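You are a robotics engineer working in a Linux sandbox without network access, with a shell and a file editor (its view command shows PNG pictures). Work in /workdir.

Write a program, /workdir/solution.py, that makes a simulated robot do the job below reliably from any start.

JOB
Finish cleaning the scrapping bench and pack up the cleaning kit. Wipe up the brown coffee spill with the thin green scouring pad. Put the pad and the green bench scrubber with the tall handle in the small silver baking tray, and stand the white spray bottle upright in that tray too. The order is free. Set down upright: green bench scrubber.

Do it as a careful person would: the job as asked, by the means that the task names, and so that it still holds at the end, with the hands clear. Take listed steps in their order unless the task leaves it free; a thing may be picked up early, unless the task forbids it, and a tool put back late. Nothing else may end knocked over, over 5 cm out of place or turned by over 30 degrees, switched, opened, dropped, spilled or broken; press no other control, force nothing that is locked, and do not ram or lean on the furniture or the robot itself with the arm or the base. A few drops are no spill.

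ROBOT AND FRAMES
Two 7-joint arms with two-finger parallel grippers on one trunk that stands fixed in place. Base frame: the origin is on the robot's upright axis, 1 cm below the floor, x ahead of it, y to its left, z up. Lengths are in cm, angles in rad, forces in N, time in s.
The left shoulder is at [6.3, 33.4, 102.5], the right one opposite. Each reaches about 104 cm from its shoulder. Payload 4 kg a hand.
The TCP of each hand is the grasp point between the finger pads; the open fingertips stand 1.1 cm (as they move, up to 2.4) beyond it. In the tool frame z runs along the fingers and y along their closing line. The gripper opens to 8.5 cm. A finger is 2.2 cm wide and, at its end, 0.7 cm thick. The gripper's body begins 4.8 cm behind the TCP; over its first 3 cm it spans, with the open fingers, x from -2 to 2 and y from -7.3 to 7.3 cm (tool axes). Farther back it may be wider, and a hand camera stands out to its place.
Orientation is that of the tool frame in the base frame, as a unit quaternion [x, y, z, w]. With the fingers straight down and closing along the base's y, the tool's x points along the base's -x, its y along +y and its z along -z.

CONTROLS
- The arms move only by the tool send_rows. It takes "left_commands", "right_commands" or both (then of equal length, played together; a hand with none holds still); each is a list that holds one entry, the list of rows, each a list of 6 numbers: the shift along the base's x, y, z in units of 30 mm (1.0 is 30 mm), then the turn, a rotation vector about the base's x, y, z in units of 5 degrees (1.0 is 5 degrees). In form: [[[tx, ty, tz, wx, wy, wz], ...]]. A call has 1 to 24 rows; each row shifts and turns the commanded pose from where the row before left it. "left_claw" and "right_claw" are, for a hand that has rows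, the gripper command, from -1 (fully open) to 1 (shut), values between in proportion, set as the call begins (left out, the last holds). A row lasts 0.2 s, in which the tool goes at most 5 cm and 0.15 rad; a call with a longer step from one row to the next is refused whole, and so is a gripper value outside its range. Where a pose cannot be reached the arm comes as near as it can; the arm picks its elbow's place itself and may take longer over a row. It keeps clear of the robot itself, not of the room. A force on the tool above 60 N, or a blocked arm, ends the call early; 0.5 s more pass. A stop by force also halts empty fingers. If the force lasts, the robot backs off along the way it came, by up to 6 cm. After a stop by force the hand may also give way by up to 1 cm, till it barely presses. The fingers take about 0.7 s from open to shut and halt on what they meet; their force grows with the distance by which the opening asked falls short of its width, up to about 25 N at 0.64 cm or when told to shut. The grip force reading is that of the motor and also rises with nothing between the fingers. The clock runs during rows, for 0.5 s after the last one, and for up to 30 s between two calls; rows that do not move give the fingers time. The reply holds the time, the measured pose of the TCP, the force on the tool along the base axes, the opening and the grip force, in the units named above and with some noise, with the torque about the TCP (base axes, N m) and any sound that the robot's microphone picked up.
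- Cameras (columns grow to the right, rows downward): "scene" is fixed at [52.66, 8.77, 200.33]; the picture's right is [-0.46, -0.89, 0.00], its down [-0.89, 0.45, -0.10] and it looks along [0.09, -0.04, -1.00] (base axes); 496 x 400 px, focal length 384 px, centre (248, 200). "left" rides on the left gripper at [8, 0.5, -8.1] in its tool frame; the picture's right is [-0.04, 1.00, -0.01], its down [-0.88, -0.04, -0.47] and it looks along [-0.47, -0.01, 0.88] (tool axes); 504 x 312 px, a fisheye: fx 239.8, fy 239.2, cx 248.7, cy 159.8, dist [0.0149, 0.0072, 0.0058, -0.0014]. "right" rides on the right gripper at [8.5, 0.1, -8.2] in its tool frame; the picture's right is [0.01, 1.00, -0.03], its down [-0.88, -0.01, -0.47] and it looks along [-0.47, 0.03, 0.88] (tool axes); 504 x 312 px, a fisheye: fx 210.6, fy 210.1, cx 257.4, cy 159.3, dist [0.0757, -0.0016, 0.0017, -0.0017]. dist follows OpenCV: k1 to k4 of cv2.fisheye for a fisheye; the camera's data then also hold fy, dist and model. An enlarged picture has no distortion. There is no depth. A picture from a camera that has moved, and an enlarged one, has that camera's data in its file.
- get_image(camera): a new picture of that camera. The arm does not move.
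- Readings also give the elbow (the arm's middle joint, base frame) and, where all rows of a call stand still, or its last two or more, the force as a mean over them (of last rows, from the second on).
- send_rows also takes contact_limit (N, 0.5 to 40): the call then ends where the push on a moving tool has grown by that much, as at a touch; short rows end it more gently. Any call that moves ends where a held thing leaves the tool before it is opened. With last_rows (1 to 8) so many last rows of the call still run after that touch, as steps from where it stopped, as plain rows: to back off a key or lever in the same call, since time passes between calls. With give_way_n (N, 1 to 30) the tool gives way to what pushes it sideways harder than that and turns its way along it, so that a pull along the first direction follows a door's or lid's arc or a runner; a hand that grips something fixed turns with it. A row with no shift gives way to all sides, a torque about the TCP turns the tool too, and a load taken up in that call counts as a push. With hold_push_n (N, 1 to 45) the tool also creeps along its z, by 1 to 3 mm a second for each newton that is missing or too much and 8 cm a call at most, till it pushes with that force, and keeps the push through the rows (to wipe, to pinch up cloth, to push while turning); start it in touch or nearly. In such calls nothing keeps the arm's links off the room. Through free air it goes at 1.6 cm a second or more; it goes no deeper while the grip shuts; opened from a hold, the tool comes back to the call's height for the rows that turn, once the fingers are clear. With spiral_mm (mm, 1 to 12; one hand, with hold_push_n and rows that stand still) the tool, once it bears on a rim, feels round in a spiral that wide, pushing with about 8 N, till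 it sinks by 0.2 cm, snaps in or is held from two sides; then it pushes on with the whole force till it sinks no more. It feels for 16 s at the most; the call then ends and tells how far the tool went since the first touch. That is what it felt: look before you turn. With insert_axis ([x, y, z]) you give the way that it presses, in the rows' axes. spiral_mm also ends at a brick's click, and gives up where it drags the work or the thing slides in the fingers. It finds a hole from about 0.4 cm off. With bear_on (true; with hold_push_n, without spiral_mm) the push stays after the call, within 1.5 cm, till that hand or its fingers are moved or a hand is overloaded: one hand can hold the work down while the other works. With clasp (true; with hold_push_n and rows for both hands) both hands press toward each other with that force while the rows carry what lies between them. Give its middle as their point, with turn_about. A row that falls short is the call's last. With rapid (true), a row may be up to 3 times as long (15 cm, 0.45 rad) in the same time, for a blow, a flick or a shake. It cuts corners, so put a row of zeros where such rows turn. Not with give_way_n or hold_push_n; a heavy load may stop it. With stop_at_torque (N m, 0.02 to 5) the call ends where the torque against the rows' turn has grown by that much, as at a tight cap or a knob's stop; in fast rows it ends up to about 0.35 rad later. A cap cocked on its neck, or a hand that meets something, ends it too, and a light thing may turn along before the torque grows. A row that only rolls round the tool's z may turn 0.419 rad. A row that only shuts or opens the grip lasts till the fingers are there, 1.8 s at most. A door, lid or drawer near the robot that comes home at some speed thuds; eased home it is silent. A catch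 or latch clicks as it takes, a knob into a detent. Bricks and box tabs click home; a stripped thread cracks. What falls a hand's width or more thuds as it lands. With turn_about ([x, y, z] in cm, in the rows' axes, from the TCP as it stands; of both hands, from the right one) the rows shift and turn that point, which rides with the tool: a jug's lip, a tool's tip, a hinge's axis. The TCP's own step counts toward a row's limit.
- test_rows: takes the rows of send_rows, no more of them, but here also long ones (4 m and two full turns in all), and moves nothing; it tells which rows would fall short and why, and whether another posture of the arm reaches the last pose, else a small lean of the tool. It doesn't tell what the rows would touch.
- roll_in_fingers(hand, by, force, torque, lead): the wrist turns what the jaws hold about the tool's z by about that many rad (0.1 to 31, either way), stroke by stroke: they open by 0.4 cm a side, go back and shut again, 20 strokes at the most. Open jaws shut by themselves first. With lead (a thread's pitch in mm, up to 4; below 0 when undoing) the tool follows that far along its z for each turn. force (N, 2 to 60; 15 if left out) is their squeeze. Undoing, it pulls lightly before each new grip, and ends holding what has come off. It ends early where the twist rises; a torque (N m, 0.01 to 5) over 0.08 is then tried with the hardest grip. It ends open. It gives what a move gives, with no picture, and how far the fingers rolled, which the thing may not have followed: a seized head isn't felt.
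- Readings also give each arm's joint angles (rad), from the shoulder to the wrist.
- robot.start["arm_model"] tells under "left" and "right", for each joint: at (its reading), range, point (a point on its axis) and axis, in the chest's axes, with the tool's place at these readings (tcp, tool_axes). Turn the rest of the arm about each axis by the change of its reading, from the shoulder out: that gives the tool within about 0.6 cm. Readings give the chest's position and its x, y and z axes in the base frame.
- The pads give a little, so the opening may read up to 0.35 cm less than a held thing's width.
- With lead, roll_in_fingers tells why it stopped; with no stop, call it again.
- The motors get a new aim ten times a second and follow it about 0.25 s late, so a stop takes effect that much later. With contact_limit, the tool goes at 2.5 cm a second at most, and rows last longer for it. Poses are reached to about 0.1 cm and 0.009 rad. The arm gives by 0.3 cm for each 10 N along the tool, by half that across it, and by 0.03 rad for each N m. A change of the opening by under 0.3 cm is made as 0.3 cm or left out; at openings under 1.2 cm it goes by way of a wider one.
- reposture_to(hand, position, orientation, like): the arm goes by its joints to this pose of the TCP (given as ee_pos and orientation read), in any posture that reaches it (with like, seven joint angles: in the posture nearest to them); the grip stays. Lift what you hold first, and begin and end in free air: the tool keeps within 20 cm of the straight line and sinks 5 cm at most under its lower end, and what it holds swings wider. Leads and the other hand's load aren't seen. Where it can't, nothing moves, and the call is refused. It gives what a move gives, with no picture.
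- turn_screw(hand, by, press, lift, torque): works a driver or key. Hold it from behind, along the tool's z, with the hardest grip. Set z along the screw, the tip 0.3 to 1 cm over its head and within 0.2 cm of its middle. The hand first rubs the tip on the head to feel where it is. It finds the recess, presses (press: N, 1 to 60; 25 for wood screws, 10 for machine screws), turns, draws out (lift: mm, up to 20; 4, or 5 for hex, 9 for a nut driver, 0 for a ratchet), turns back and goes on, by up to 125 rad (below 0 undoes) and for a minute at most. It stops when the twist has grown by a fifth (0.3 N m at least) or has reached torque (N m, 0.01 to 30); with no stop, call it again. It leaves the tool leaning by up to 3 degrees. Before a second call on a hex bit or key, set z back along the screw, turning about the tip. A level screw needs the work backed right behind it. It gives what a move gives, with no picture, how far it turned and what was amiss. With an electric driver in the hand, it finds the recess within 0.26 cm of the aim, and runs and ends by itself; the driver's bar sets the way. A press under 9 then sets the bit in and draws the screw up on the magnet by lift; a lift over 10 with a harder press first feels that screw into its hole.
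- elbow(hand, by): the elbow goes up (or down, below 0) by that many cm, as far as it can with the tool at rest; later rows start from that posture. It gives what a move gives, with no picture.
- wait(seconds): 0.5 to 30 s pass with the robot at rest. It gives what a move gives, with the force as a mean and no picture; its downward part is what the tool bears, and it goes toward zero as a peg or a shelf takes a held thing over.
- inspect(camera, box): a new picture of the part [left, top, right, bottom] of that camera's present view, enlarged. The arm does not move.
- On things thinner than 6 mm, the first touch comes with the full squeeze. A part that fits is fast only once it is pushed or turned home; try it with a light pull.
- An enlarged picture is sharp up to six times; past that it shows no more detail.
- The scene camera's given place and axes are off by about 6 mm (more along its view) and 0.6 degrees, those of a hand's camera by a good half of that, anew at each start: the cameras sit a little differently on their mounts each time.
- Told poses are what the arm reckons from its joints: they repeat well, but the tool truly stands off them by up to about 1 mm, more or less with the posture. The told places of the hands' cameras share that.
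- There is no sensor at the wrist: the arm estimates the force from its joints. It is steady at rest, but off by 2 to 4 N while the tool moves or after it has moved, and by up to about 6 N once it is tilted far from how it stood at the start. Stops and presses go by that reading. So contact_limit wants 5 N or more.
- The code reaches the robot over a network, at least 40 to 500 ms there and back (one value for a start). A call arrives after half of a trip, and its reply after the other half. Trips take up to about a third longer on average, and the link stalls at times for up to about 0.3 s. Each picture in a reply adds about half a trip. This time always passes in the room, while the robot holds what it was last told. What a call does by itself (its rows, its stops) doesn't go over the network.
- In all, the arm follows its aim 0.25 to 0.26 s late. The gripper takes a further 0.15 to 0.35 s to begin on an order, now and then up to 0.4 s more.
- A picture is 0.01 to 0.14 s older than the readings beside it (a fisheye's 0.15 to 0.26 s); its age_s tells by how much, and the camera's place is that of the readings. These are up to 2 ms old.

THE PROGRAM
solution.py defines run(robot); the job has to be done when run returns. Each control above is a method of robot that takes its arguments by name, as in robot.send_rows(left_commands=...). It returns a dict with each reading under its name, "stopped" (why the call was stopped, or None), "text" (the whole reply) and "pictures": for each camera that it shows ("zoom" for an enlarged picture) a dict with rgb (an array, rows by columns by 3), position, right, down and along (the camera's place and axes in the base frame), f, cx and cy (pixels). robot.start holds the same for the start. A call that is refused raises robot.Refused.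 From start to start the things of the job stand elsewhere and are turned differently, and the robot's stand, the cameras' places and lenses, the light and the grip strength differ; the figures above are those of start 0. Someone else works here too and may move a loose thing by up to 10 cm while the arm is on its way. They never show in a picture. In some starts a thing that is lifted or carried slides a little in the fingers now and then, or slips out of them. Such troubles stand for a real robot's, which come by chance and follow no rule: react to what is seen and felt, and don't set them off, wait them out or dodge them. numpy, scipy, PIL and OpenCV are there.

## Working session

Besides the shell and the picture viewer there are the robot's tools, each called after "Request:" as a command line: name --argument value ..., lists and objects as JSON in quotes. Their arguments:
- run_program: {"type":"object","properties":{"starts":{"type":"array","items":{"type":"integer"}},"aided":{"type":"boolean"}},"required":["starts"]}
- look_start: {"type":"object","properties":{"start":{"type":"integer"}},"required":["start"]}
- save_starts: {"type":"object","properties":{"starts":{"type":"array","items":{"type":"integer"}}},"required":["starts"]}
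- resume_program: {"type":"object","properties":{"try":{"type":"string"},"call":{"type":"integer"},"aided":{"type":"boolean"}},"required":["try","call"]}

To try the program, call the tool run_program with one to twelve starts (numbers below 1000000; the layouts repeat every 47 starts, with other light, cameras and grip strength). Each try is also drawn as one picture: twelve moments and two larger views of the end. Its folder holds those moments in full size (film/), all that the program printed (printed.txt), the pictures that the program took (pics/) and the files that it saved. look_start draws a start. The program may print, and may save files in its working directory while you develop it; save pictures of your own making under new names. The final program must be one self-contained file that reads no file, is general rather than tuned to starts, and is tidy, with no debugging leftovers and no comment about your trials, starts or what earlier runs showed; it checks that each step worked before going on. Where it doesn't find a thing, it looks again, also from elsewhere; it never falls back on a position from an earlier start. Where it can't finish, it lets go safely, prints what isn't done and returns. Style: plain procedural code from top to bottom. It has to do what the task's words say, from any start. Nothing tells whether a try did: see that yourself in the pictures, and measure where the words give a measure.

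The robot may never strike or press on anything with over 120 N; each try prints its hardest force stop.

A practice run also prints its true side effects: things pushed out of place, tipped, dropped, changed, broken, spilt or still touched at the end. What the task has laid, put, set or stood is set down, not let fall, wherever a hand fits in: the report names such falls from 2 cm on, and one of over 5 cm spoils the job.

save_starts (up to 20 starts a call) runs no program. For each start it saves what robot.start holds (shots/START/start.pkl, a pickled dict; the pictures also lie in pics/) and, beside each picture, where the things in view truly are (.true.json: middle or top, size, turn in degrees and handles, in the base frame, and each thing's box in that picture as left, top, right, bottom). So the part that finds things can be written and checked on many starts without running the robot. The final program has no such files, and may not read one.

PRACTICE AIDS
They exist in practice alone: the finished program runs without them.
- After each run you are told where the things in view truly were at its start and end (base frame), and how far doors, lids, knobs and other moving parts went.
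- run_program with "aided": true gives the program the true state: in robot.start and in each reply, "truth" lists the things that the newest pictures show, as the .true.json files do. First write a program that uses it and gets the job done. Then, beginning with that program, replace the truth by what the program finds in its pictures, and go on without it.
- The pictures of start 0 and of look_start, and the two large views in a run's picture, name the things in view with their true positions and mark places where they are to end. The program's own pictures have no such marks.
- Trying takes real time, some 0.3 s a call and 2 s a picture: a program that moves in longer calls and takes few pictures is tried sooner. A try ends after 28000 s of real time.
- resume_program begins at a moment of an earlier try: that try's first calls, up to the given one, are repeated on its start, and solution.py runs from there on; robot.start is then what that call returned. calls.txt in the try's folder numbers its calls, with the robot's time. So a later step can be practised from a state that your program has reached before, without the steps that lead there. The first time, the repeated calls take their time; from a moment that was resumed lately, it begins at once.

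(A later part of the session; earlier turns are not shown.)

```bash
cd /workdir/dev && wc -l src/*.py && cat src/00_head.py src/05_shapes.py src/10_geometry.py src/20_arms.py src/25_calls.py
```

```text
   78 src/00_head.py
   26 src/05_shapes.py
   82 src/10_geometry.py
   83 src/20_arms.py
   45 src/25_calls.py
   99 src/30_room.py
   96 src/40_travel.py
   66 src/50_cameras.py
  144 src/55_things.py
   82 src/57_lines.py
   69 src/58_look.py
   95 src/60_places.py
  159 src/62_carry.py
  161 src/65_slide.py
  113 src/70_pad.py
   74 src/90_run.py
 1472 total
"""Wipe up the spill with the scouring pad, then pack the pad, the scrubber and the bottle into the tray.

The pad is wider than the jaws open. It is slid under the fingertips over the spill and on to the
bench's front edge, pinched there and laid in the tray. The scrubber is carried by its handle and the
bottle by its neck. Lengths are in cm; angles are in degrees, except for joints and rotation vectors.
"""
import time

import cv2
import numpy as np
from scipy import ndimage
from scipy.linalg import block_diag
from scipy.spatial import ConvexHull
from scipy.spatial.transform import Rotation

HANDS = ("left", "right")
CAMERAS = ("scene", "left", "right")
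TALL = ("bottle", "scrubber")
OTHER = {"left": "right", "right": "left"}
UP = np.array([0.0, 0.0, 1.0])
GRID = np.stack(np.meshgrid(np.arange(-10.0, 140.0), np.arange(-135.0, 135.0), 0.0, indexing="ij"), -1)[:, :, 0]
RANDOM = np.random.default_rng(0)

OPEN = 8.5
LEAST_ELBOW_BEND = 0.15
ROLL_JOINT_RESERVE = 0.2
BLOCKED = 1000.0
HOVER = 4.0
STAND_OFF = 13.0
RETREAT = 10.0
CARRYING_HEIGHT = 3.8
LOOKOUT_SIDE = 85
ROUNDS = 20
STROKE = 22.0
SLIDE_STEP = 0.28
PINCH_WIDTH = 3.8
LAYING_WIDTH = 4.0
HANDLE_HOLD = np.array([-5.5, 0.0, 16.5])
HANDLE_AXIS = np.array([-0.41, 0.0, 0.91])
HELD_WIDTHS = {"pad": (0.2, 1.4), "scrubber": (1.2, 3.2), "bottle": (1.5, 5.2)}
RUBBING = np.array([(3, 2, 0), (-3, 2, 0), (3, -2, 0), (-3, -2, 0), (3, 0, 0), (-3, 0, 0)])
PAD_THICKNESS = 0.9
PAD_BEHIND_EDGE = 2.2
TRAY_FLOOR = 0.35
# Half length and half width of each foot, and of the room inside the tray.
FEET = {"pad": (7.5, 5.0), "scrubber": (8.5, 4.1), "bottle": (5.4, 2.9), "tray": (15.0, 11.0)}
TRAY_ROOM = np.array([14.3, 10.3])
# Holds on the bottle's neck that keep the fingers under its trigger: the least and the most angle between
# the hand's side and the trigger's, the height, the tool's pitch, and a cost.
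NECK_HOLDS = [(140, 180, 19.1, 0, 0), (140, 180, 19.1, 10, 0.5), (80, 135, 18.3, 0, 3), (95, 135, 18.3, 10, 3),
              (70, 100, 18.2, -8, 4), (30, 65, 18.0, -16, 7), (0, 25, 17.5, -8, 4)]
USUAL_BENCH_HEIGHT = 92.0
PICTURE_AGE = 0.3
# How far off the setup may be at first: each camera's shift and turn on its mount, then the bench's height.
SETUP_SPREAD = np.append(np.repeat([0.7, 0.01, 0.35, 0.006, 0.35, 0.006], 3), 3.0)
SETUP_DRIFT = np.append(0.03 * SETUP_SPREAD[:18], 0.01)

# Boxes (lowest corner, highest corner) to keep clear of, each in its owner's frame. A thing's frame
# lies under the middle of its foot; the bench's lies on its front edge, with x toward the wall.
BOXES = {
    "robot": [((-8, -3, 70), (-2, 3, 220)), ((-9, -47, 0), (18, 47, 75)), ((-99, -200, 0), (-26, 200, 220)),
              ((1, 27.5, 70), (11.5, 39, 107.5)), ((1, -39, 70), (11.5, -27.5, 107.5))],
    "bench": [((0, -200, -99), (70, 200, 0)), ((60, -200, 0), (99, 200, 99)), ((51, -200, 29), (99, 200, 99)),
              ((8, -200, 52), (99, 200, 130))],
    "tray": [((-15, -11, 0), (-14, 11, 2)), ((14, -11, 0), (15, 11, 2)),
             ((-15, -11, 0), (15, -10, 2)), ((-15, 10, 0), (15, 11, 2))],
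    "pad": [((-7.5, -5, 0), (7.5, 5, 0.9))],
    "scrubber": [((-8.5, -4.1, 0), (8.5, 4.1, 4)), ((-4.5, -1.1, 4), (0.3, 1.1, 13)),
                 ((-8, -1.1, 13), (-3, 1.1, 20.5))],
    "bottle": [((-5.25, -2.9, 0), (5.25, 2.9, 15)), ((-5.85, -1.6, 15), (3.9, 1.6, 27))],
}

# Balls round the arm: (share of the way along the bone, radius), and (x, y, z, radius) in the tool frame.
UPPER_ARM_BALLS = np.array([(0.4, 5.3), (0.6, 5.3), (0.8, 5.8), (1.0, 7.0)])
FOREARM_BALLS = np.array([(0.22, 6.0), (0.42, 4.8), (0.6, 4.3), (0.8, 5.0), (1.0, 5.7)])
HAND_BALLS = np.array([(0, 0, -25.5, 5.0), (0, 0, -20.5, 4.2), (0, 0, -16, 4.6), (0, 0, -12, 4.3), (0, 0, -8.3, 4.1),
                       (5.8, 2.3, -15.5, 2.9), (5.8, -2.3, -15.5, 2.9), (8.4, 0, -9.3, 2.4), (-4.4, 0, -9.8, 2.5)])

# What the things look like: convex parts of one colour, each wrapped round level sections
# (z, middle x, half length, half width, roundness from 0 for a rectangle to 1 for an ellipse).
PARTS = {
    "pad": [("green", [(0, 0, 7.35, 4.9, 0), (0.85, 0, 7.35, 4.9, 0)])],
    "scrubber": [("lime", [(0, 0, 8.45, 3.95, 0), (0.7, 0, 8.45, 3.95, 0)]),
                 ("white", [(0.9, 0, 7.45, 4.15, 1), (1.8, 0, 6.85, 3.6, 1), (5.7, -0.4, 1.85, 1.05, 1)]),
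                 ("lime", [(5.7, -1.25, 1.0, 1.05, 1), (8.8, -2, 1.1, 1.07, 1)]),
                 ("lime", [(8.8, -2, 1.1, 1.07, 1), (19.6, -6.87, 1.1, 1.07, 1), (20.25, -6.35, 0.3, 0.6, 1)])],
    "bottle": [("white", [(0.3, 0, 5.2, 2.8, 0.8), (9.3, 0, 5.35, 2.9, 0.8), (11.9, 0, 4.6, 2.55, 0.8),
                          (18.4, 0, 1.35, 1.35, 1)]),
               ("teal", [(20.8, 0, 1.6, 1.6, 1), (22.6, 0, 1.6, 1.6, 1)]),
               ("teal", [(20.1, -4.1, 0.28, 0.56, 0), (22, -4.35, 0.33, 0.56, 0)]),
               ("teal", [(22, -4.35, 0.33, 0.56, 0), (24.45, -3.75, 0.36, 0.56, 0)]),
               ("teal", [(25.2, -5.2, 0.58, 0.73, 0), (26.7, -5.2, 0.58, 0.73, 0)]),
               ("white", [(23.9, 1.4, 2.3, 1.2, 0.2), (24.95, -0.45, 3.95, 1.2, 0.2), (26.4, -0.8, 3.6, 1.2, 0.2),
                          (26.85, -1.6, 2.8, 1.1, 0.2)])],
}
# Pairs of a bright and a dark line: round the tray's rim and floor (half length, half width, height),
# and along the bench's edge (depth behind it).
TRAY_CONTRASTS = np.array([[(14.9, 10.9, 1.7), (15.3, 11.3, 1.7)], [(14.9, 10.9, 1.7), (15.25, 11.25, 1.7)],
                           [(14, 10, 0.5), (14.4, 10.4, 0.5)], [(14.4, 10.4, 0.5), (14, 10, 0.5)]])
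EDGE_CONTRASTS = np.array([(0.25, -0.25), (0.25, 0.75), (0.9, 1.45)])
# Hue, the spread allowed round it, and the saturations at which a colour begins and is full.
COLOURS = {"green": (130, 30, 0.08, 0.35), "lime": (84, 20, 0.2, 0.6), "teal": (185, 24, 0.12, 0.5),
           "brown": (25, 30, 0.3, 0.6)}

# ---------------------------------------------------------------- geometry

def turn(axes, degrees):
    """The rotation matrix, or a stack of them, for one angle about each of the named axes."""
    degrees = np.atleast_1d(degrees)
    matrices = Rotation.from_euler(axes, degrees.reshape(-1, len(axes)), degrees=True).as_matrix()
    return matrices.reshape(degrees.shape[:-1] + (3, 3))


def frame(position=(0, 0, 0), rotation=np.eye(3)):
    """One 4x4 pose, or a stack of them."""
    position, rotation = np.asarray(position, float), np.asarray(rotation, float)
    pose = np.zeros(np.broadcast_shapes(position.shape[:-1], rotation.shape[:-2]) + (4, 4))
    pose[..., :3, :3], pose[..., :3, 3], pose[..., 3, 3] = rotation, position, 1.0
    return pose


def shifted(pose, by):
    return frame(pose[..., :3, 3] + np.asarray(by, float), pose[..., :3, :3])


def backed(tool, distance):
    return shifted(tool, -distance * tool[..., :3, 2])


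def placed(pose, points):
    """Points given in the frame of each pose, in the base frame."""
    return np.asarray(points, float) @ np.swapaxes(pose[..., :3, :3], -1, -2) + pose[..., None, :3, 3]


def heading(degrees):
    angle = np.radians(degrees)
    return np.stack([np.cos(angle), np.sin(angle), 0 * angle], -1)


def bearing(vector):
    return np.degrees(np.arctan2(vector[..., 1], vector[..., 0]))


def wrap(degrees, period=360.0):
    return (degrees + period / 2) % period - period / 2


def length(vector):
    return np.linalg.norm(vector, axis=-1)


def turn_between(first, second):
    """Rotation vectors, in base axes, that lead from the first poses to the second."""
    change = second[..., :3, :3] @ np.swapaxes(first[..., :3, :3], -1, -2)
    return Rotation.from_matrix(change.reshape(-1, 3, 3)).as_rotvec().reshape(change.shape[:-1])


def apart(first, second):
    """How unlike two poses are: their distance, and 1 cm for each 0.1 rad of turn."""
    return length(first[..., :3, 3] - second[..., :3, 3]) + 10 * length(turn_between(first, second))


def lean(pose):
    return np.degrees(np.arccos(np.clip(pose[2, 2], -1, 1)))


def between(first, second, steps):
    """Evenly spaced poses after the first, up to and with the second."""
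    first, second = np.broadcast_arrays(first, second)
    share = np.arange(1, steps + 1)[:, None] / steps
    turns = turn_between(first, second)[..., None, :] * share
    rotation = Rotation.from_rotvec(turns.reshape(-1, 3)).as_matrix().reshape(turns.shape + (3,))
    start, end = first[..., None, :3, 3], second[..., None, :3, 3]
    return frame(start + share * (end - start), rotation @ first[..., None, :3, :3])


def combinations(*choices):
    """Every combination of the choices, as one flat array for each."""
    return [values.ravel() for values in np.meshgrid(*choices, indexing="ij")]


def aim(azimuth, pitch, roll=0.0):
    """Tool axes: fingers toward azimuth, pitch below level, camera on top at no roll."""
    angles = np.stack(np.broadcast_arrays(azimuth, np.add(pitch, 90.0), np.add(roll, 180.0)), -1)
    return turn("ZYZ", angles)

# ---------------------------------------------------------------- arm kinematics

def read_arm(start, hand):
    """The joints of one arm, in the base frame."""
    model = start["arm_model"][hand]
    chest = frame(start["chest position"], Rotation.from_matrix(np.transpose(start["chest axes"])).as_matrix())
    axes = np.array(model["axis"]) @ chest[:3, :3].T
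    arm = {"at": np.array(model["at"]), "range": np.array(model["range"]),
           "points": placed(chest, model["point"]), "axes": axes / length(axes)[:, None],
           "tool": chest @ frame(model["tcp"], Rotation.from_matrix(np.transpose(model["tool_axes"])).as_matrix())}
    points, axes, tool = chain(arm, np.zeros(7))
    arm.update(shoulder=points[1], signs=np.sign(axes.sum(1)), straight=tool[:3, :3],
               bones=np.diff([points[1, 2], points[3, 2], points[5, 2], tool[2, 3]]))
    return arm


def chain(arm, joints):
    """Joint places, joint axes and tool pose for each set of joint angles."""
    rotation = np.broadcast_to(np.eye(3), joints.shape[:-1] + (3, 3))
    shift = np.zeros(joints.shape[:-1] + (3,))
    points, axes = [], []
    for index, (point, axis) in enumerate(zip(arm["points"], arm["axes"])):
        points.append(rotation @ point + shift)
        axes.append(rotation @ axis)
        angle = (joints[..., index] - arm["at"][index])[..., None, None]
        cross = np.cross(np.eye(3), axis)
        rotation = rotation @ (np.eye(3) + np.sin(angle) * cross + (1 - np.cos(angle)) * (cross @ cross))
        shift = points[-1] - rotation @ point
    return np.stack(points, -2), np.stack(axes, -2), frame(shift, rotation) @ arm["tool"]


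def settle(arm, joints, goal, rounds):
    """The least joint motion toward the goal poses, and the miss that remains."""
    for count in range(rounds + 1):
        points, axes, tool = chain(arm, joints)
        twist = np.cross(tool[..., :3, :3], goal[..., :3, :3], axis=-2).sum(-1) / 2
        error = np.concatenate([(goal[..., :3, 3] - tool[..., :3, 3]) / 100, twist], -1)
        if count == rounds:
            return joints, 100 * length(error)
        effect = np.concatenate([np.cross(axes, tool[..., None, :3, 3] - points) / 100, axes], -1)
        square = np.swapaxes(effect, -1, -2) @ effect + 2e-5 * np.eye(6)
        step = (effect @ np.linalg.solve(square, error[..., None]))[..., 0]
        joints = joints + step / np.maximum(1.0, np.abs(step).max(-1, keepdims=True) / 0.5)


def slack(arm, joints, miss):
    """How far the joints are from their ends; below zero where the pose is out of reach."""
    room = np.minimum(joints - arm["range"][:, 0], arm["range"][:, 1] - joints)
    room[..., 3] = np.minimum(room[..., 3], joints[..., 3] - LEAST_ELBOW_BEND)
    room[..., ::2] -= ROLL_JOINT_RESERVE
    return np.where(miss < 0.3, room.min(-1), -1.0)


def posture(arm, goals, swivel=0.0):
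    """Joint angles and slack for a stack of poses, the elbow swivelled from its highest place."""
    upper, fore, hand = arm["bones"]
    reach = goals[:, :3, 3] - hand * goals[:, :3, 2] - arm["shoulder"]
    span = length(reach)
    bend = np.arccos(np.clip((span ** 2 - upper ** 2 - fore ** 2) / (2 * upper * fore), -0.95, 0.99))
    tilt = np.arccos(reach[:, 2] / span) - np.arctan2(fore * np.sin(bend), upper + fore * np.cos(bend))
    shoulder = (Rotation.from_rotvec(reach * (np.radians(swivel) / span)[:, None])
                * Rotation.from_euler("ZY", np.column_stack([np.radians(bearing(reach)), tilt])))
    forearm = (shoulder * Rotation.from_rotvec(bend[:, None] * [0, 1, 0])).as_matrix()
    wrist = np.swapaxes(forearm, 1, 2) @ goals[:, :3, :3] @ arm["straight"].T
    triples = []
    for m in (shoulder.as_matrix(), wrist):
        one, other = (np.column_stack([np.arctan2(sign * m[:, 1, 2], sign * m[:, 0, 2]),
                                       sign * np.arccos(np.clip(m[:, 2, 2], -1, 1)),
                                       np.arctan2(sign * m[:, 2, 1], -sign * m[:, 2, 0])]) for sign in (1, -1))
        triples.append(np.where((length(one) < length(other))[:, None], one, other))
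    joints, miss = settle(arm, np.column_stack([triples[0], bend, triples[1]]) * arm["signs"], goals, 5)
    return joints, slack(arm, joints, miss)


def track(arm, joints, paths):
    """The joint angles that rows along each path lead to, and their slack."""
    trail, slacks = [], []
    for index in range(paths.shape[1]):
        joints, miss = settle(arm, joints, paths[:, index], 3)
        trail.append(joints)
        slacks.append(slack(arm, joints, miss))
    return np.stack(trail, 1), np.stack(slacks, 1)


# ---------------------------------------------------------------- readings and straight moves

def tool_now(world, hand):
    readings = world["readings"]
    return frame(readings[hand + "_ee_pos"], Rotation.from_quat(readings[hand + "_orientation"]).as_matrix())


def joints_now(world, hand):
    return np.array(world["readings"][hand + "_joint angles"])


def opening(world, hand):
    return float(np.clip(world["readings"][hand + "_width"], 0.0, OPEN))


def require(condition, trouble):
    if not condition:
        raise RuntimeError(trouble)


def follow(robot, world, hand, path, width=None, **options):
    """Send one row for each pose of the path; tells whether all of them ran."""
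    poses = np.concatenate([[tool_now(world, hand)], path])
    rows = np.hstack([np.diff(poses[:, :3, 3], axis=0) / 3, np.degrees(turn_between(poses[:-1], poses[1:])) / 5])
    if width is not None:
        options[hand + "_claw"] = float(1 - 2 * width / OPEN)
    for first in range(0, len(rows), 24):
        world["readings"] = robot.send_rows(**{hand + "_commands": [rows[first:first + 24].tolist()]}, **options)
        if world["readings"]["stopped"]:
            return False
    return True


def move(robot, world, hand, goal, step=2.0, **options):
    """Go straight to a pose, so many cm a row; tells whether nothing stopped the hand."""
    tool = tool_now(world, hand)
    rows = max(length(goal[:3, 3] - tool[:3, 3]) / step, length(turn_between(tool, goal)) / 0.08, 1)
    return follow(robot, world, hand, between(tool, goal, int(np.ceil(rows))), **options)


def set_jaws(robot, world, hand, width):
    follow(robot, world, hand, [tool_now(world, hand)], width)
    return opening(world, hand)
```

```bash
cd /workdir/dev && cat src/30_room.py src/40_travel.py src/50_cameras.py src/55_things.py
```

```text
# ---------------------------------------------------------------- keeping clear

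def fingertip(width):
    """How far the fingertips stand beyond the TCP at an opening."""
    return np.sqrt(5.7 ** 2 - (width / 2 - 0.47) ** 2) - 3.25


def balls(arm, joints, width):
    """Centres and radii of the balls that wrap an arm and its hand."""
    points, _, tool = chain(arm, joints)
    shoulder, elbow, wrist = (points[..., None, index, :] for index in (1, 3, 5))
    tip = fingertip(width)
    finger = np.array([(0, width / 2 + 0.7, tip - 1.0, 1.25), (0, width / 2 + 0.7, tip - 2.8, 1.3),
                       (0, width / 2 + 1.7, tip - 4.4, 1.8), (0, 4.7 + width / 15, -6.0 - width / 6, 1.9)])
    hand = np.vstack([HAND_BALLS, finger, finger * (1, -1, 1, 1)])
    centres = [shoulder + UPPER_ARM_BALLS[:, :1] * (elbow - shoulder), elbow + FOREARM_BALLS[:, :1] * (wrist - elbow),
               placed(tool, hand[:, :3])]
    return np.concatenate(centres, -2), np.concatenate([UPPER_ARM_BALLS[:, 1], FOREARM_BALLS[:, 1], hand[:, 3]])


def balls_now(world, hand):
    return balls(world["arms"][hand], joints_now(world, hand), opening(world, hand))


def unease(gap, wanted):
    """A cost that grows as a gap falls short of the wanted one and is prohibitive at a touch."""
    return 10 * np.maximum(1 - gap / wanted, 0) ** 3 + np.where(gap < 0.25, BLOCKED * (1.25 - gap), 0)


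def crowding(world, hand, centres, radii, spared=(), wanted=5.0):
    """The cost of how near each set of balls comes to the room, the things and the other arm at its lookout."""
    flat = centres.reshape(-1, 3).T.astype(np.float32)
    other = OTHER[hand]
    others, other_radii = (part.astype(np.float32) for part in balls(world["arms"][other], world["lookouts"][other], OPEN))
    squares = (others ** 2).sum(1)[:, None] - 2 * others @ flat + (flat ** 2).sum(0)
    distance = (np.sqrt(np.abs(squares)) - other_radii[:, None]).min(0).reshape(centres.shape[:-1])
    cost = unease((distance - radii).min(-1) - 3.0, wanted)
    for name in sorted(set(world["poses"]) - set(spared)):
        inverse = np.linalg.inv(world["poses"][name]).astype(np.float32)
        local = inverse[:3, :3] @ flat + inverse[:3, 3:]
        for low, high in np.array(BOXES[name], np.float32)[..., None]:
            outside = np.maximum(low - local, local - high)
            distance = np.sqrt((np.maximum(outside, 0) ** 2).sum(0)) + np.minimum(outside.max(0), 0)
            cost = cost + unease((distance.reshape(centres.shape[:-1]) - radii).min(-1), wanted)
    return cost


def strain(least_slack):
    return 10 * np.maximum(1 - least_slack / 0.4, 0) ** 2 + BLOCKED * (least_slack < 0.03)


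def stance(world, hand, tools, width, spared=()):
    """The best joint angles for each tool pose, and their cost."""
    arm = world["arms"][hand]
    joints, costs = np.zeros((len(tools), 7)), np.full(len(tools), 2 * BLOCKED)
    todo = length(backed(tools, arm["bones"][2])[:, :3, 3] - arm["shoulder"]) < arm["bones"][:2].sum()
    for swivel in (0, 35, -35):
        todo &= costs > 3
        if todo.any():
            tried, room = posture(arm, tools[todo], swivel)
            cost = strain(room) + crowding(world, hand, *balls(arm, tried, width), spared) + abs(swivel) / 35
            joints[todo] = np.where((cost < costs[todo])[:, None], tried, joints[todo])
            costs[todo] = np.minimum(cost, costs[todo])
    return joints, costs


def along(world, hand, joints, paths, width, spared=()):
    """The joint angles and the cost at each pose of each path, setting out from the given joint angles."""
    arm = world["arms"][hand]
    trail, room = track(arm, joints, paths)
    return trail, strain(room) + crowding(world, hand, *balls(arm, trail, width), spared)


def cheapest(costs, count):
    """The indices of so many of the lowest costs, without the blocked ones."""
    order = np.argsort(costs)[:count]
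    return order[costs[order] < BLOCKED]


def no_worse_between(costs, allowed):
    """Whether a way is nowhere much tighter than it has to be at its two ends."""
    ends = np.maximum(np.minimum.accumulate(costs), np.minimum.accumulate(costs[::-1])[::-1])
    return bool(np.all(costs < ends + allowed))


def improve(cost_of, guesses, spread, rounds, keep):
    """Random search: the best few guesses are varied less and less. Gives guesses and costs, best first."""
    costs = cost_of(guesses)
    for scale in np.geomspace(1.0, 0.1, rounds):
        parents = np.resize(np.argsort(costs)[:keep], len(guesses))
        guesses, costs = guesses[parents], costs[parents]
        varied = guesses + scale * np.asarray(spread) * RANDOM.standard_normal(guesses.shape)
        varied_costs = cost_of(varied)
        better = varied_costs < costs
        guesses[better], costs[better] = varied[better], varied_costs[better]
    order = np.argsort(costs)
    return guesses[order], costs[order]


# ---------------------------------------------------------------- travel through free air

def joint_route(world, hand, goal):
    """Joint angles to pass on a clear way to the goal angles."""
    arm, start, load = world["arms"][hand], joints_now(world, hand), world["load"] if world["load"].get("hand") == hand else None

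    def costs_along(routes):
        share = np.linspace(0, 1, 36 // (routes.shape[1] - 1))[:, None]
        joints = routes[:, :-1, None] + share * np.diff(routes, axis=1)[:, :, None]
        centres, radii = balls(arm, joints, opening(world, hand))
        if load:
            skin = placed(chain(arm, joints)[2] @ np.linalg.inv(load["grip"]), world["models"][load["name"]]["skin"])
            centres, radii = np.concatenate([centres, skin], -2), np.append(radii, np.zeros(skin.shape[-2]))
        costs = crowding(world, hand, centres, radii, [load["name"]] if load else [], wanted=9.0)
        return (costs + BLOCKED * (slack(arm, joints, 0.0) < 0)).reshape(len(routes), -1)

    def through(vias):
        return np.concatenate([np.tile(start, (len(vias), 1, 1)), vias, np.tile(goal, (len(vias), 1, 1))], 1)

    def cost_of(vias):
        routes = through(vias)
        return 4 * costs_along(routes).mean(1) + length(np.diff(routes, axis=1)).sum(1)

    if no_worse_between(costs_along(np.array([[start, goal]]))[0], 1.0):
        return [goal]
    vias = np.tile(start + np.array([[1 / 3], [2 / 3]]) * (goal - start), (40, 1, 1))
    for spread in (0.25, 0.5, 0.7):
        vias, _ = improve(cost_of, vias, spread, rounds=7, keep=4)
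        if no_worse_between(costs_along(through(vias[:1]))[0], 16 * spread):
            return [*vias[0], goal]
    raise RuntimeError(f"no clear way for the {hand} arm")


def travel(robot, world, hand, goal):
    """Go by the joints, in legs on which the tool keeps near the straight line."""
    arm = world["arms"][hand]
    if np.abs(goal - joints_now(world, hand)).max() < 0.02:
        return
    route = joint_route(world, hand, goal)
    while route:
        start = joints_now(world, hand)
        tools = chain(arm, np.linspace(start, route[0], 12))[2]
        way = tools[:, :3, 3]
        if length(way - np.linspace(way[0], way[-1], 12)).max() > 14 or way[:, 2].min() < way[[0, -1], 2].min() - 3:
            route.insert(0, (start + route[0]) / 2)
            continue
        world["readings"] = robot.reposture_to(
            hand=hand, position=way[-1].tolist(), like=route.pop(0).tolist(),
            orientation=Rotation.from_matrix(tools[-1, :3, :3]).as_quat().tolist())
        require(not world["readings"]["stopped"], f"the {hand} arm was stopped on its way")


def lookout(world, hand, target, side):
    """Joint angles near the shoulder, swung out so far to the side, from which the hand's camera sees the target."""
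    arm = world["arms"][hand]
    swing, out, height = combinations(np.arange(-60, 131, 10), (22, 29, 36), (22, 28, 34))
    around = bearing(target - arm["shoulder"]) + np.sign(arm["shoulder"][1]) * swing
    wrist = arm["shoulder"] + out[:, None] * heading(around) + height[:, None] * UP
    sight = target - wrist
    rotation = aim(bearing(sight), np.degrees(np.arcsin(-sight[:, 2] / length(sight))) - 10)
    joints, room = posture(arm, frame(wrist + arm["bones"][2] * rotation[:, :, 2], rotation))
    centres, radii = balls(arm, joints, OPEN)
    rays = target + np.column_stack(combinations((-25, -12, 0, 12), np.arange(-36, 37, 12), -8)) - world["scene camera"]
    off_ray = length(np.cross((centres - world["scene camera"])[:, :, None], rays / length(rays)[:, None]))
    shading = (off_ray < radii[:, None]).any(1).mean(1)
    cost = crowding(world, hand, centres, radii, wanted=10.0) + strain(room) + 12 * shading
    return joints[np.argmin(cost + ((swing - side) / 40) ** 2 - (height + out) / 20)]


def lift_fingers(robot, world):
    """Take the fingertips off the pad, if they are on it."""
    hand, world["pressing"] = world["pressing"], None
    if hand:
        move(robot, world, hand, shifted(tool_now(world, hand), HOVER * UP), step=1.0)


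def park(robot, world, hand):
    lift_fingers(robot, world)
    travel(robot, world, hand, world["lookouts"][hand])


def reach_out(robot, world, hand, joints):
    """Bring one arm to work; the other waits at its lookout."""
    park(robot, world, OTHER[hand])
    world["working"] = hand
    travel(robot, world, hand, joints)


def stand_back(robot, world, side=None):
    """Bring both arms to their lookouts: to new ones, if told how far out to the side."""
    for hand in (world["working"], OTHER[world["working"]]):
        if side is not None:
            world["lookouts"][hand] = lookout(world, hand, world["middle"], side)
        park(robot, world, hand)


# ---------------------------------------------------------------- cameras

def grey_of(picture):
    """The colour that the steel of the bench has in a camera."""
    lit = picture["rgb"][picture["rgb"].min(-1) > 45].astype(np.float32)
    return np.median(lit / lit.mean(1, keepdims=True), axis=0) * np.median(lit.mean(1))


def make_view(world, camera, picture):
    """A picture as maps of how much each pixel has of each colour."""
    grey = world["greys"].setdefault(camera, grey_of(picture))
    rgb = cv2.GaussianBlur(picture["rgb"].astype(np.float32) / grey, (0, 0), 0.6)
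    hue, saturation, value = cv2.split(cv2.cvtColor(rgb, cv2.COLOR_RGB2HSV))
    maps = {colour: np.clip((spread - np.abs(wrap(hue - middle))) / 6, 0, 1) * np.clip(value / 0.15 - 1.5, 0, 1)
            * np.clip((saturation - faint) / (full - faint), 0, 1)
            for colour, (middle, spread, faint, full) in COLOURS.items()}
    maps["white"] = np.maximum(np.clip(rgb[..., 2] - 0.9, 0, 1.2), maps["teal"])
    maps["light"] = np.log(rgb.mean(-1) + 0.5)
    axes = Rotation.from_matrix(np.column_stack([picture["right"], picture["down"], picture["along"]])).as_matrix()
    return {"camera": CAMERAS.index(camera), "told": frame(picture["position"], axes), "lens": picture, "maps": maps}


def take_views(robot, world, cameras=CAMERAS):
    time.sleep(PICTURE_AGE)
    return [make_view(world, camera, robot.get_image(camera=camera)["pictures"][camera]) for camera in cameras]


def eye_of(view, setup):
    """A camera's pose. The setup holds each camera's shift and turn on its mount, then the bench's height."""
    shift, twist = setup[:18].reshape(3, 2, 3)[view["camera"]]
    return view["told"] @ frame(shift, Rotation.from_rotvec(twist).as_matrix())


def sample(view, eye, image, points):
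    """The values of an image where the view shows the points; NaN outside of it."""
    lens = view["lens"]
    x, y, z = np.moveaxis((points - eye[:3, 3]) @ eye[:3, :3], -1, 0)
    radius = np.hypot(x, y) + 1e-9
    angle = np.arctan2(radius, z)
    if lens.get("model") == "fisheye":
        scale = angle * np.polyval([*lens["dist"][::-1], 1.0], angle ** 2) / radius
    else:
        scale = np.tan(angle) / radius
    scale = np.where(angle < 1.05, scale, 1e6)
    pixels = [lens["cy"] + lens.get("fy", lens["f"]) * scale * y - 0.5, lens["cx"] + lens["f"] * scale * x - 0.5]
    return ndimage.map_coordinates(image, pixels, order=1, cval=np.nan)


def hidden(world, eye, points, poses):
    """Which of the points lie behind an arm, or behind a thing at one of these poses."""
    sight = points - eye[:3, 3]
    behind = np.zeros(len(points), bool)
    for hand in HANDS:
        centres, radii = balls_now(world, hand)
        centres = centres - eye[:3, 3]
        nearest = np.clip(sight @ centres.T / length(sight)[:, None], 0, length(sight)[:, None])
        behind |= ((length(centres) ** 2 - nearest ** 2 < radii ** 2) & (length(centres) > radii + 1)).any(1)
    for name in set(poses) & set(PARTS):
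        inverse = np.linalg.inv(poses[name])
        for planes in world["models"][name]["planes"]:
            rate = sight @ inverse[:3, :3].T @ planes[:, :3].T + 1e-12
            share = -(planes @ inverse @ eye[:, 3] + 0.1) / rate
            behind |= np.where(rate < 0, share, 0).max(1, initial=0) < np.where(rate > 0, share, 1).min(1, initial=1)
    return behind


# ---------------------------------------------------------------- finding the things

def spread_out(points, count):
    """So many of the points, as far apart as they can be."""
    chosen = points[:1]
    while len(chosen) < count:
        chosen = np.vstack([chosen, points[length(points[:, None] - chosen).min(1).argmax()]])
    return chosen


def build_model(parts):
    """Points along a thing's edges with the two faces that meet there, and the planes that bound its parts."""
    circle = heading(np.arange(9, 360, 18))[:, :2]
    model = {key: [] for key in ("points", "faces", "colours", "probes", "probe colours")}
    planes = []
    for colour, sections in parts:
        rings = [[(x + half_x * u, half_y * v, z) for u, v in np.sign(circle) * np.abs(circle) ** power]
                 for z, x, half_x, half_y, power in sections]
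        hull = ConvexHull(np.unique(np.concatenate(rings), axis=0))
        planes.append(np.unique(hull.equations.round(4), axis=0))
        points = []
        for (face, corner), neighbour in np.ndenumerate(hull.neighbors):
            normals = hull.equations[[face, neighbour], :3]
            if face < neighbour and normals[0] @ normals[1] < 0.9999:
                first, second = hull.points[np.delete(hull.simplices[face], corner)]
                count = int(length(second - first) / 0.7) + 1
                points += list(np.linspace(first, second, 2 * count + 1)[1::2])
                model["faces"] += [normals] * count
        probes = 0.85 * spread_out(np.array(points), 48 // len(parts)) + 0.15 * hull.points.mean(0)
        model["points"] += points
        model["colours"] += [colour] * len(points)
        model["probes"] += list(probes)
        model["probe colours"] += [colour] * len(probes)
    model = {key: np.array(values) for key, values in model.items()}
    return {**model, "planes": planes, "skin": spread_out(model["points"], 45)}


def outline_misses(world, name, pose, view, eye, span):
    """Points of a thing's outline in a view, their normals, how far out its colour ends, and how sharply."""
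    model = world["models"][name]
    points, faces = placed(pose, model["points"]), model["faces"] @ pose[:3, :3].T
    facing = (faces * (points - eye[:3, 3])[:, None]).sum(-1)
    shown = facing[:, 0] * facing[:, 1] < 0
    shown[shown] = ~hidden(world, eye, points[shown], {**world["poses"], name: pose})
    points, colours = points[shown], model["colours"][shown]
    normals = (np.abs(facing[shown, ::-1, None]) * faces[shown]).sum(1)
    normals /= length(normals)[:, None]
    step = np.maximum(0.5 * length(points - eye[:3, 3]) / view["lens"]["f"], span / 14)[:, None]
    offsets = step * np.arange(-17, 18)
    profiles = np.zeros(offsets.shape)
    for colour in set(colours):
        own = colours == colour
        profiles[own] = sample(view, eye, view["maps"][colour],
                               points[own, None] + offsets[own, :, None] * normals[own, None])
    drops, offsets = np.nan_to_num(profiles[:, :-6] - profiles[:, 6:]), offsets[:, 3:-3]
    best = np.argmax(drops * (1 - (offsets / (span + 2 * step)) ** 2).clip(0), axis=1)[:, None]
    weights = drops.clip(1e-3) ** 3 * (np.abs(np.arange(29) - best) <= 3)
    misses = (weights * offsets).sum(1) / weights.sum(1)
    sharpness = np.clip(np.take_along_axis(drops, best, 1)[:, 0] / 0.3 - 0.3, 0, 1)
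    inside = ~np.isnan(profiles[:, 17])
    return points[inside], normals[inside], misses[inside], sharpness[inside]


def fit(world, name, pose, views, rest):
    """Draw a thing's outline onto the edges of its colours; the cameras' mounts give way as well.

    With rest, the thing keeps its lean and stands that high over the bench.
    """
    setup, trust = world["setup"].copy(), np.linalg.inv(world["doubt"])
    stiffness = np.diag([0.3, 0.3, 0.3, 50, 50, 10] if rest is None else [0.1, 0.1, 0.1, 1e9, 1e9, 5])
    for span in (2.0, 1.6, 1.2, 0.9, 0.6, 0.5, 0.4):
        information = block_diag(stiffness, trust)
        pull = np.concatenate([np.zeros(6), trust @ (world["setup"] - setup)])
        if rest is not None:
            row = np.eye(25)[2] - np.eye(25)[24]
            information += 400 * np.outer(row, row)
            pull += 400 * row * (setup[18] + rest - pose[2, 3])
        matched, shown = 0.0, 0
        for view in views:
            eye = eye_of(view, setup)
            points, normals, misses, sharpness = outline_misses(world, name, pose, view, eye, span)
            rows, first = np.zeros((len(points), 25)), 6 + 6 * view["camera"]
            rows[:, :6] = np.hstack([normals, np.cross(points - pose[:3, 3], normals)])
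            rows[:, first:first + 3] = -normals @ eye[:3, :3]
            rows[:, first + 3:first + 6] = -np.cross(points - eye[:3, 3], normals) @ eye[:3, :3]
            agreement = sharpness / (1 + (misses / (0.6 * span)) ** 2)
            pixel = length(points - eye[:3, 3]) / view["lens"]["f"]
            weights = agreement / (0.15 + pixel) ** 2
            swelling = weights * pixel  # blur makes a whole outline look a pixel wider or narrower
            weighted = rows.T * weights - np.outer(swelling @ rows, swelling) / (swelling @ pixel + 1)
            information += weighted @ rows
            pull += weighted @ misses
            matched, shown = matched + agreement.sum(), shown + len(points)
        doubt = np.linalg.inv(information)
        change = doubt @ pull
        pose = frame(pose[:3, 3] + change[:3], Rotation.from_rotvec(change[3:6]).as_matrix() @ pose[:3, :3])
        setup += change[6:]
    return {"pose": pose, "match": matched / (shown + 15), "evidence": matched - 0.3 * shown,
            "setup": setup, "doubt": doubt[6:, 6:]}


def on_bench(world, spots, rest=0.0):
    """Level poses from spots, which are rows of x, y and yaw."""
    spots = np.asarray(spots, float)
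    return frame(spots * (1, 1, 0) + (world["setup"][18] + rest) * UP, turn("z", spots[..., 2:]))


def spot_of(pose):
    return np.stack([pose[..., 0, 3], pose[..., 1, 3], bearing(pose[..., :3, 0])], -1)


def from_above(world, view, image, height):
    """An image as it falls on the grid, at a height over the bench."""
    return sample(view, eye_of(view, world["setup"]), image, GRID + (world["setup"][18] + height) * UP)


def gathered(fields, offsets):
    """For each cell of the grid, the mean of the fields at their offsets from it."""
    return sum(np.roll(field, -offset[:2], (0, 1))
               for field, offset in zip(fields, np.round(offsets).astype(int))) / len(offsets)


def best_spots(world, scores, yaws, count):
    """The spots on the bench and within reach at which scores by yaw and grid cell peak, and those peaks."""
    allowed = np.min([length(GRID - arm["shoulder"] * (1, 1, 0)) for arm in world["arms"].values()], axis=0) < 115
    if "bench" in world["poses"]:
        allowed &= np.abs(placed(np.linalg.inv(world["poses"]["bench"]), GRID)[..., 0] - 28) < 31
    peaks = np.argwhere((scores == ndimage.maximum_filter(scores, 5, mode="wrap")) & allowed)
    index, row, column = peaks[np.argsort(-scores[tuple(peaks.T)])[:count]].T
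    return GRID[row, column] + yaws[index, None] * UP, scores[index, row, column]


def likely_poses(world, name, views):
    """The poses at which most of a thing's probes meet their colours."""
    probes, colours = world["models"][name]["probes"], world["models"][name]["probe colours"]
    layers = list(zip(colours, np.round(probes[:, 2])))
    fields = {(colour, height): sum(np.nan_to_num(from_above(world, view, view["maps"][colour].clip(0, 1), height))
                                    for view in views) for colour, height in set(layers)}
    fields = [cv2.GaussianBlur(fields[layer], (0, 0), 0.6) for layer in layers]
    yaws = np.arange(0, 360, 12)
    scores = np.array([gathered(fields, probes @ turn("z", yaw).T) for yaw in yaws])
    return on_bench(world, best_spots(world, scores, yaws, 6)[0])
```

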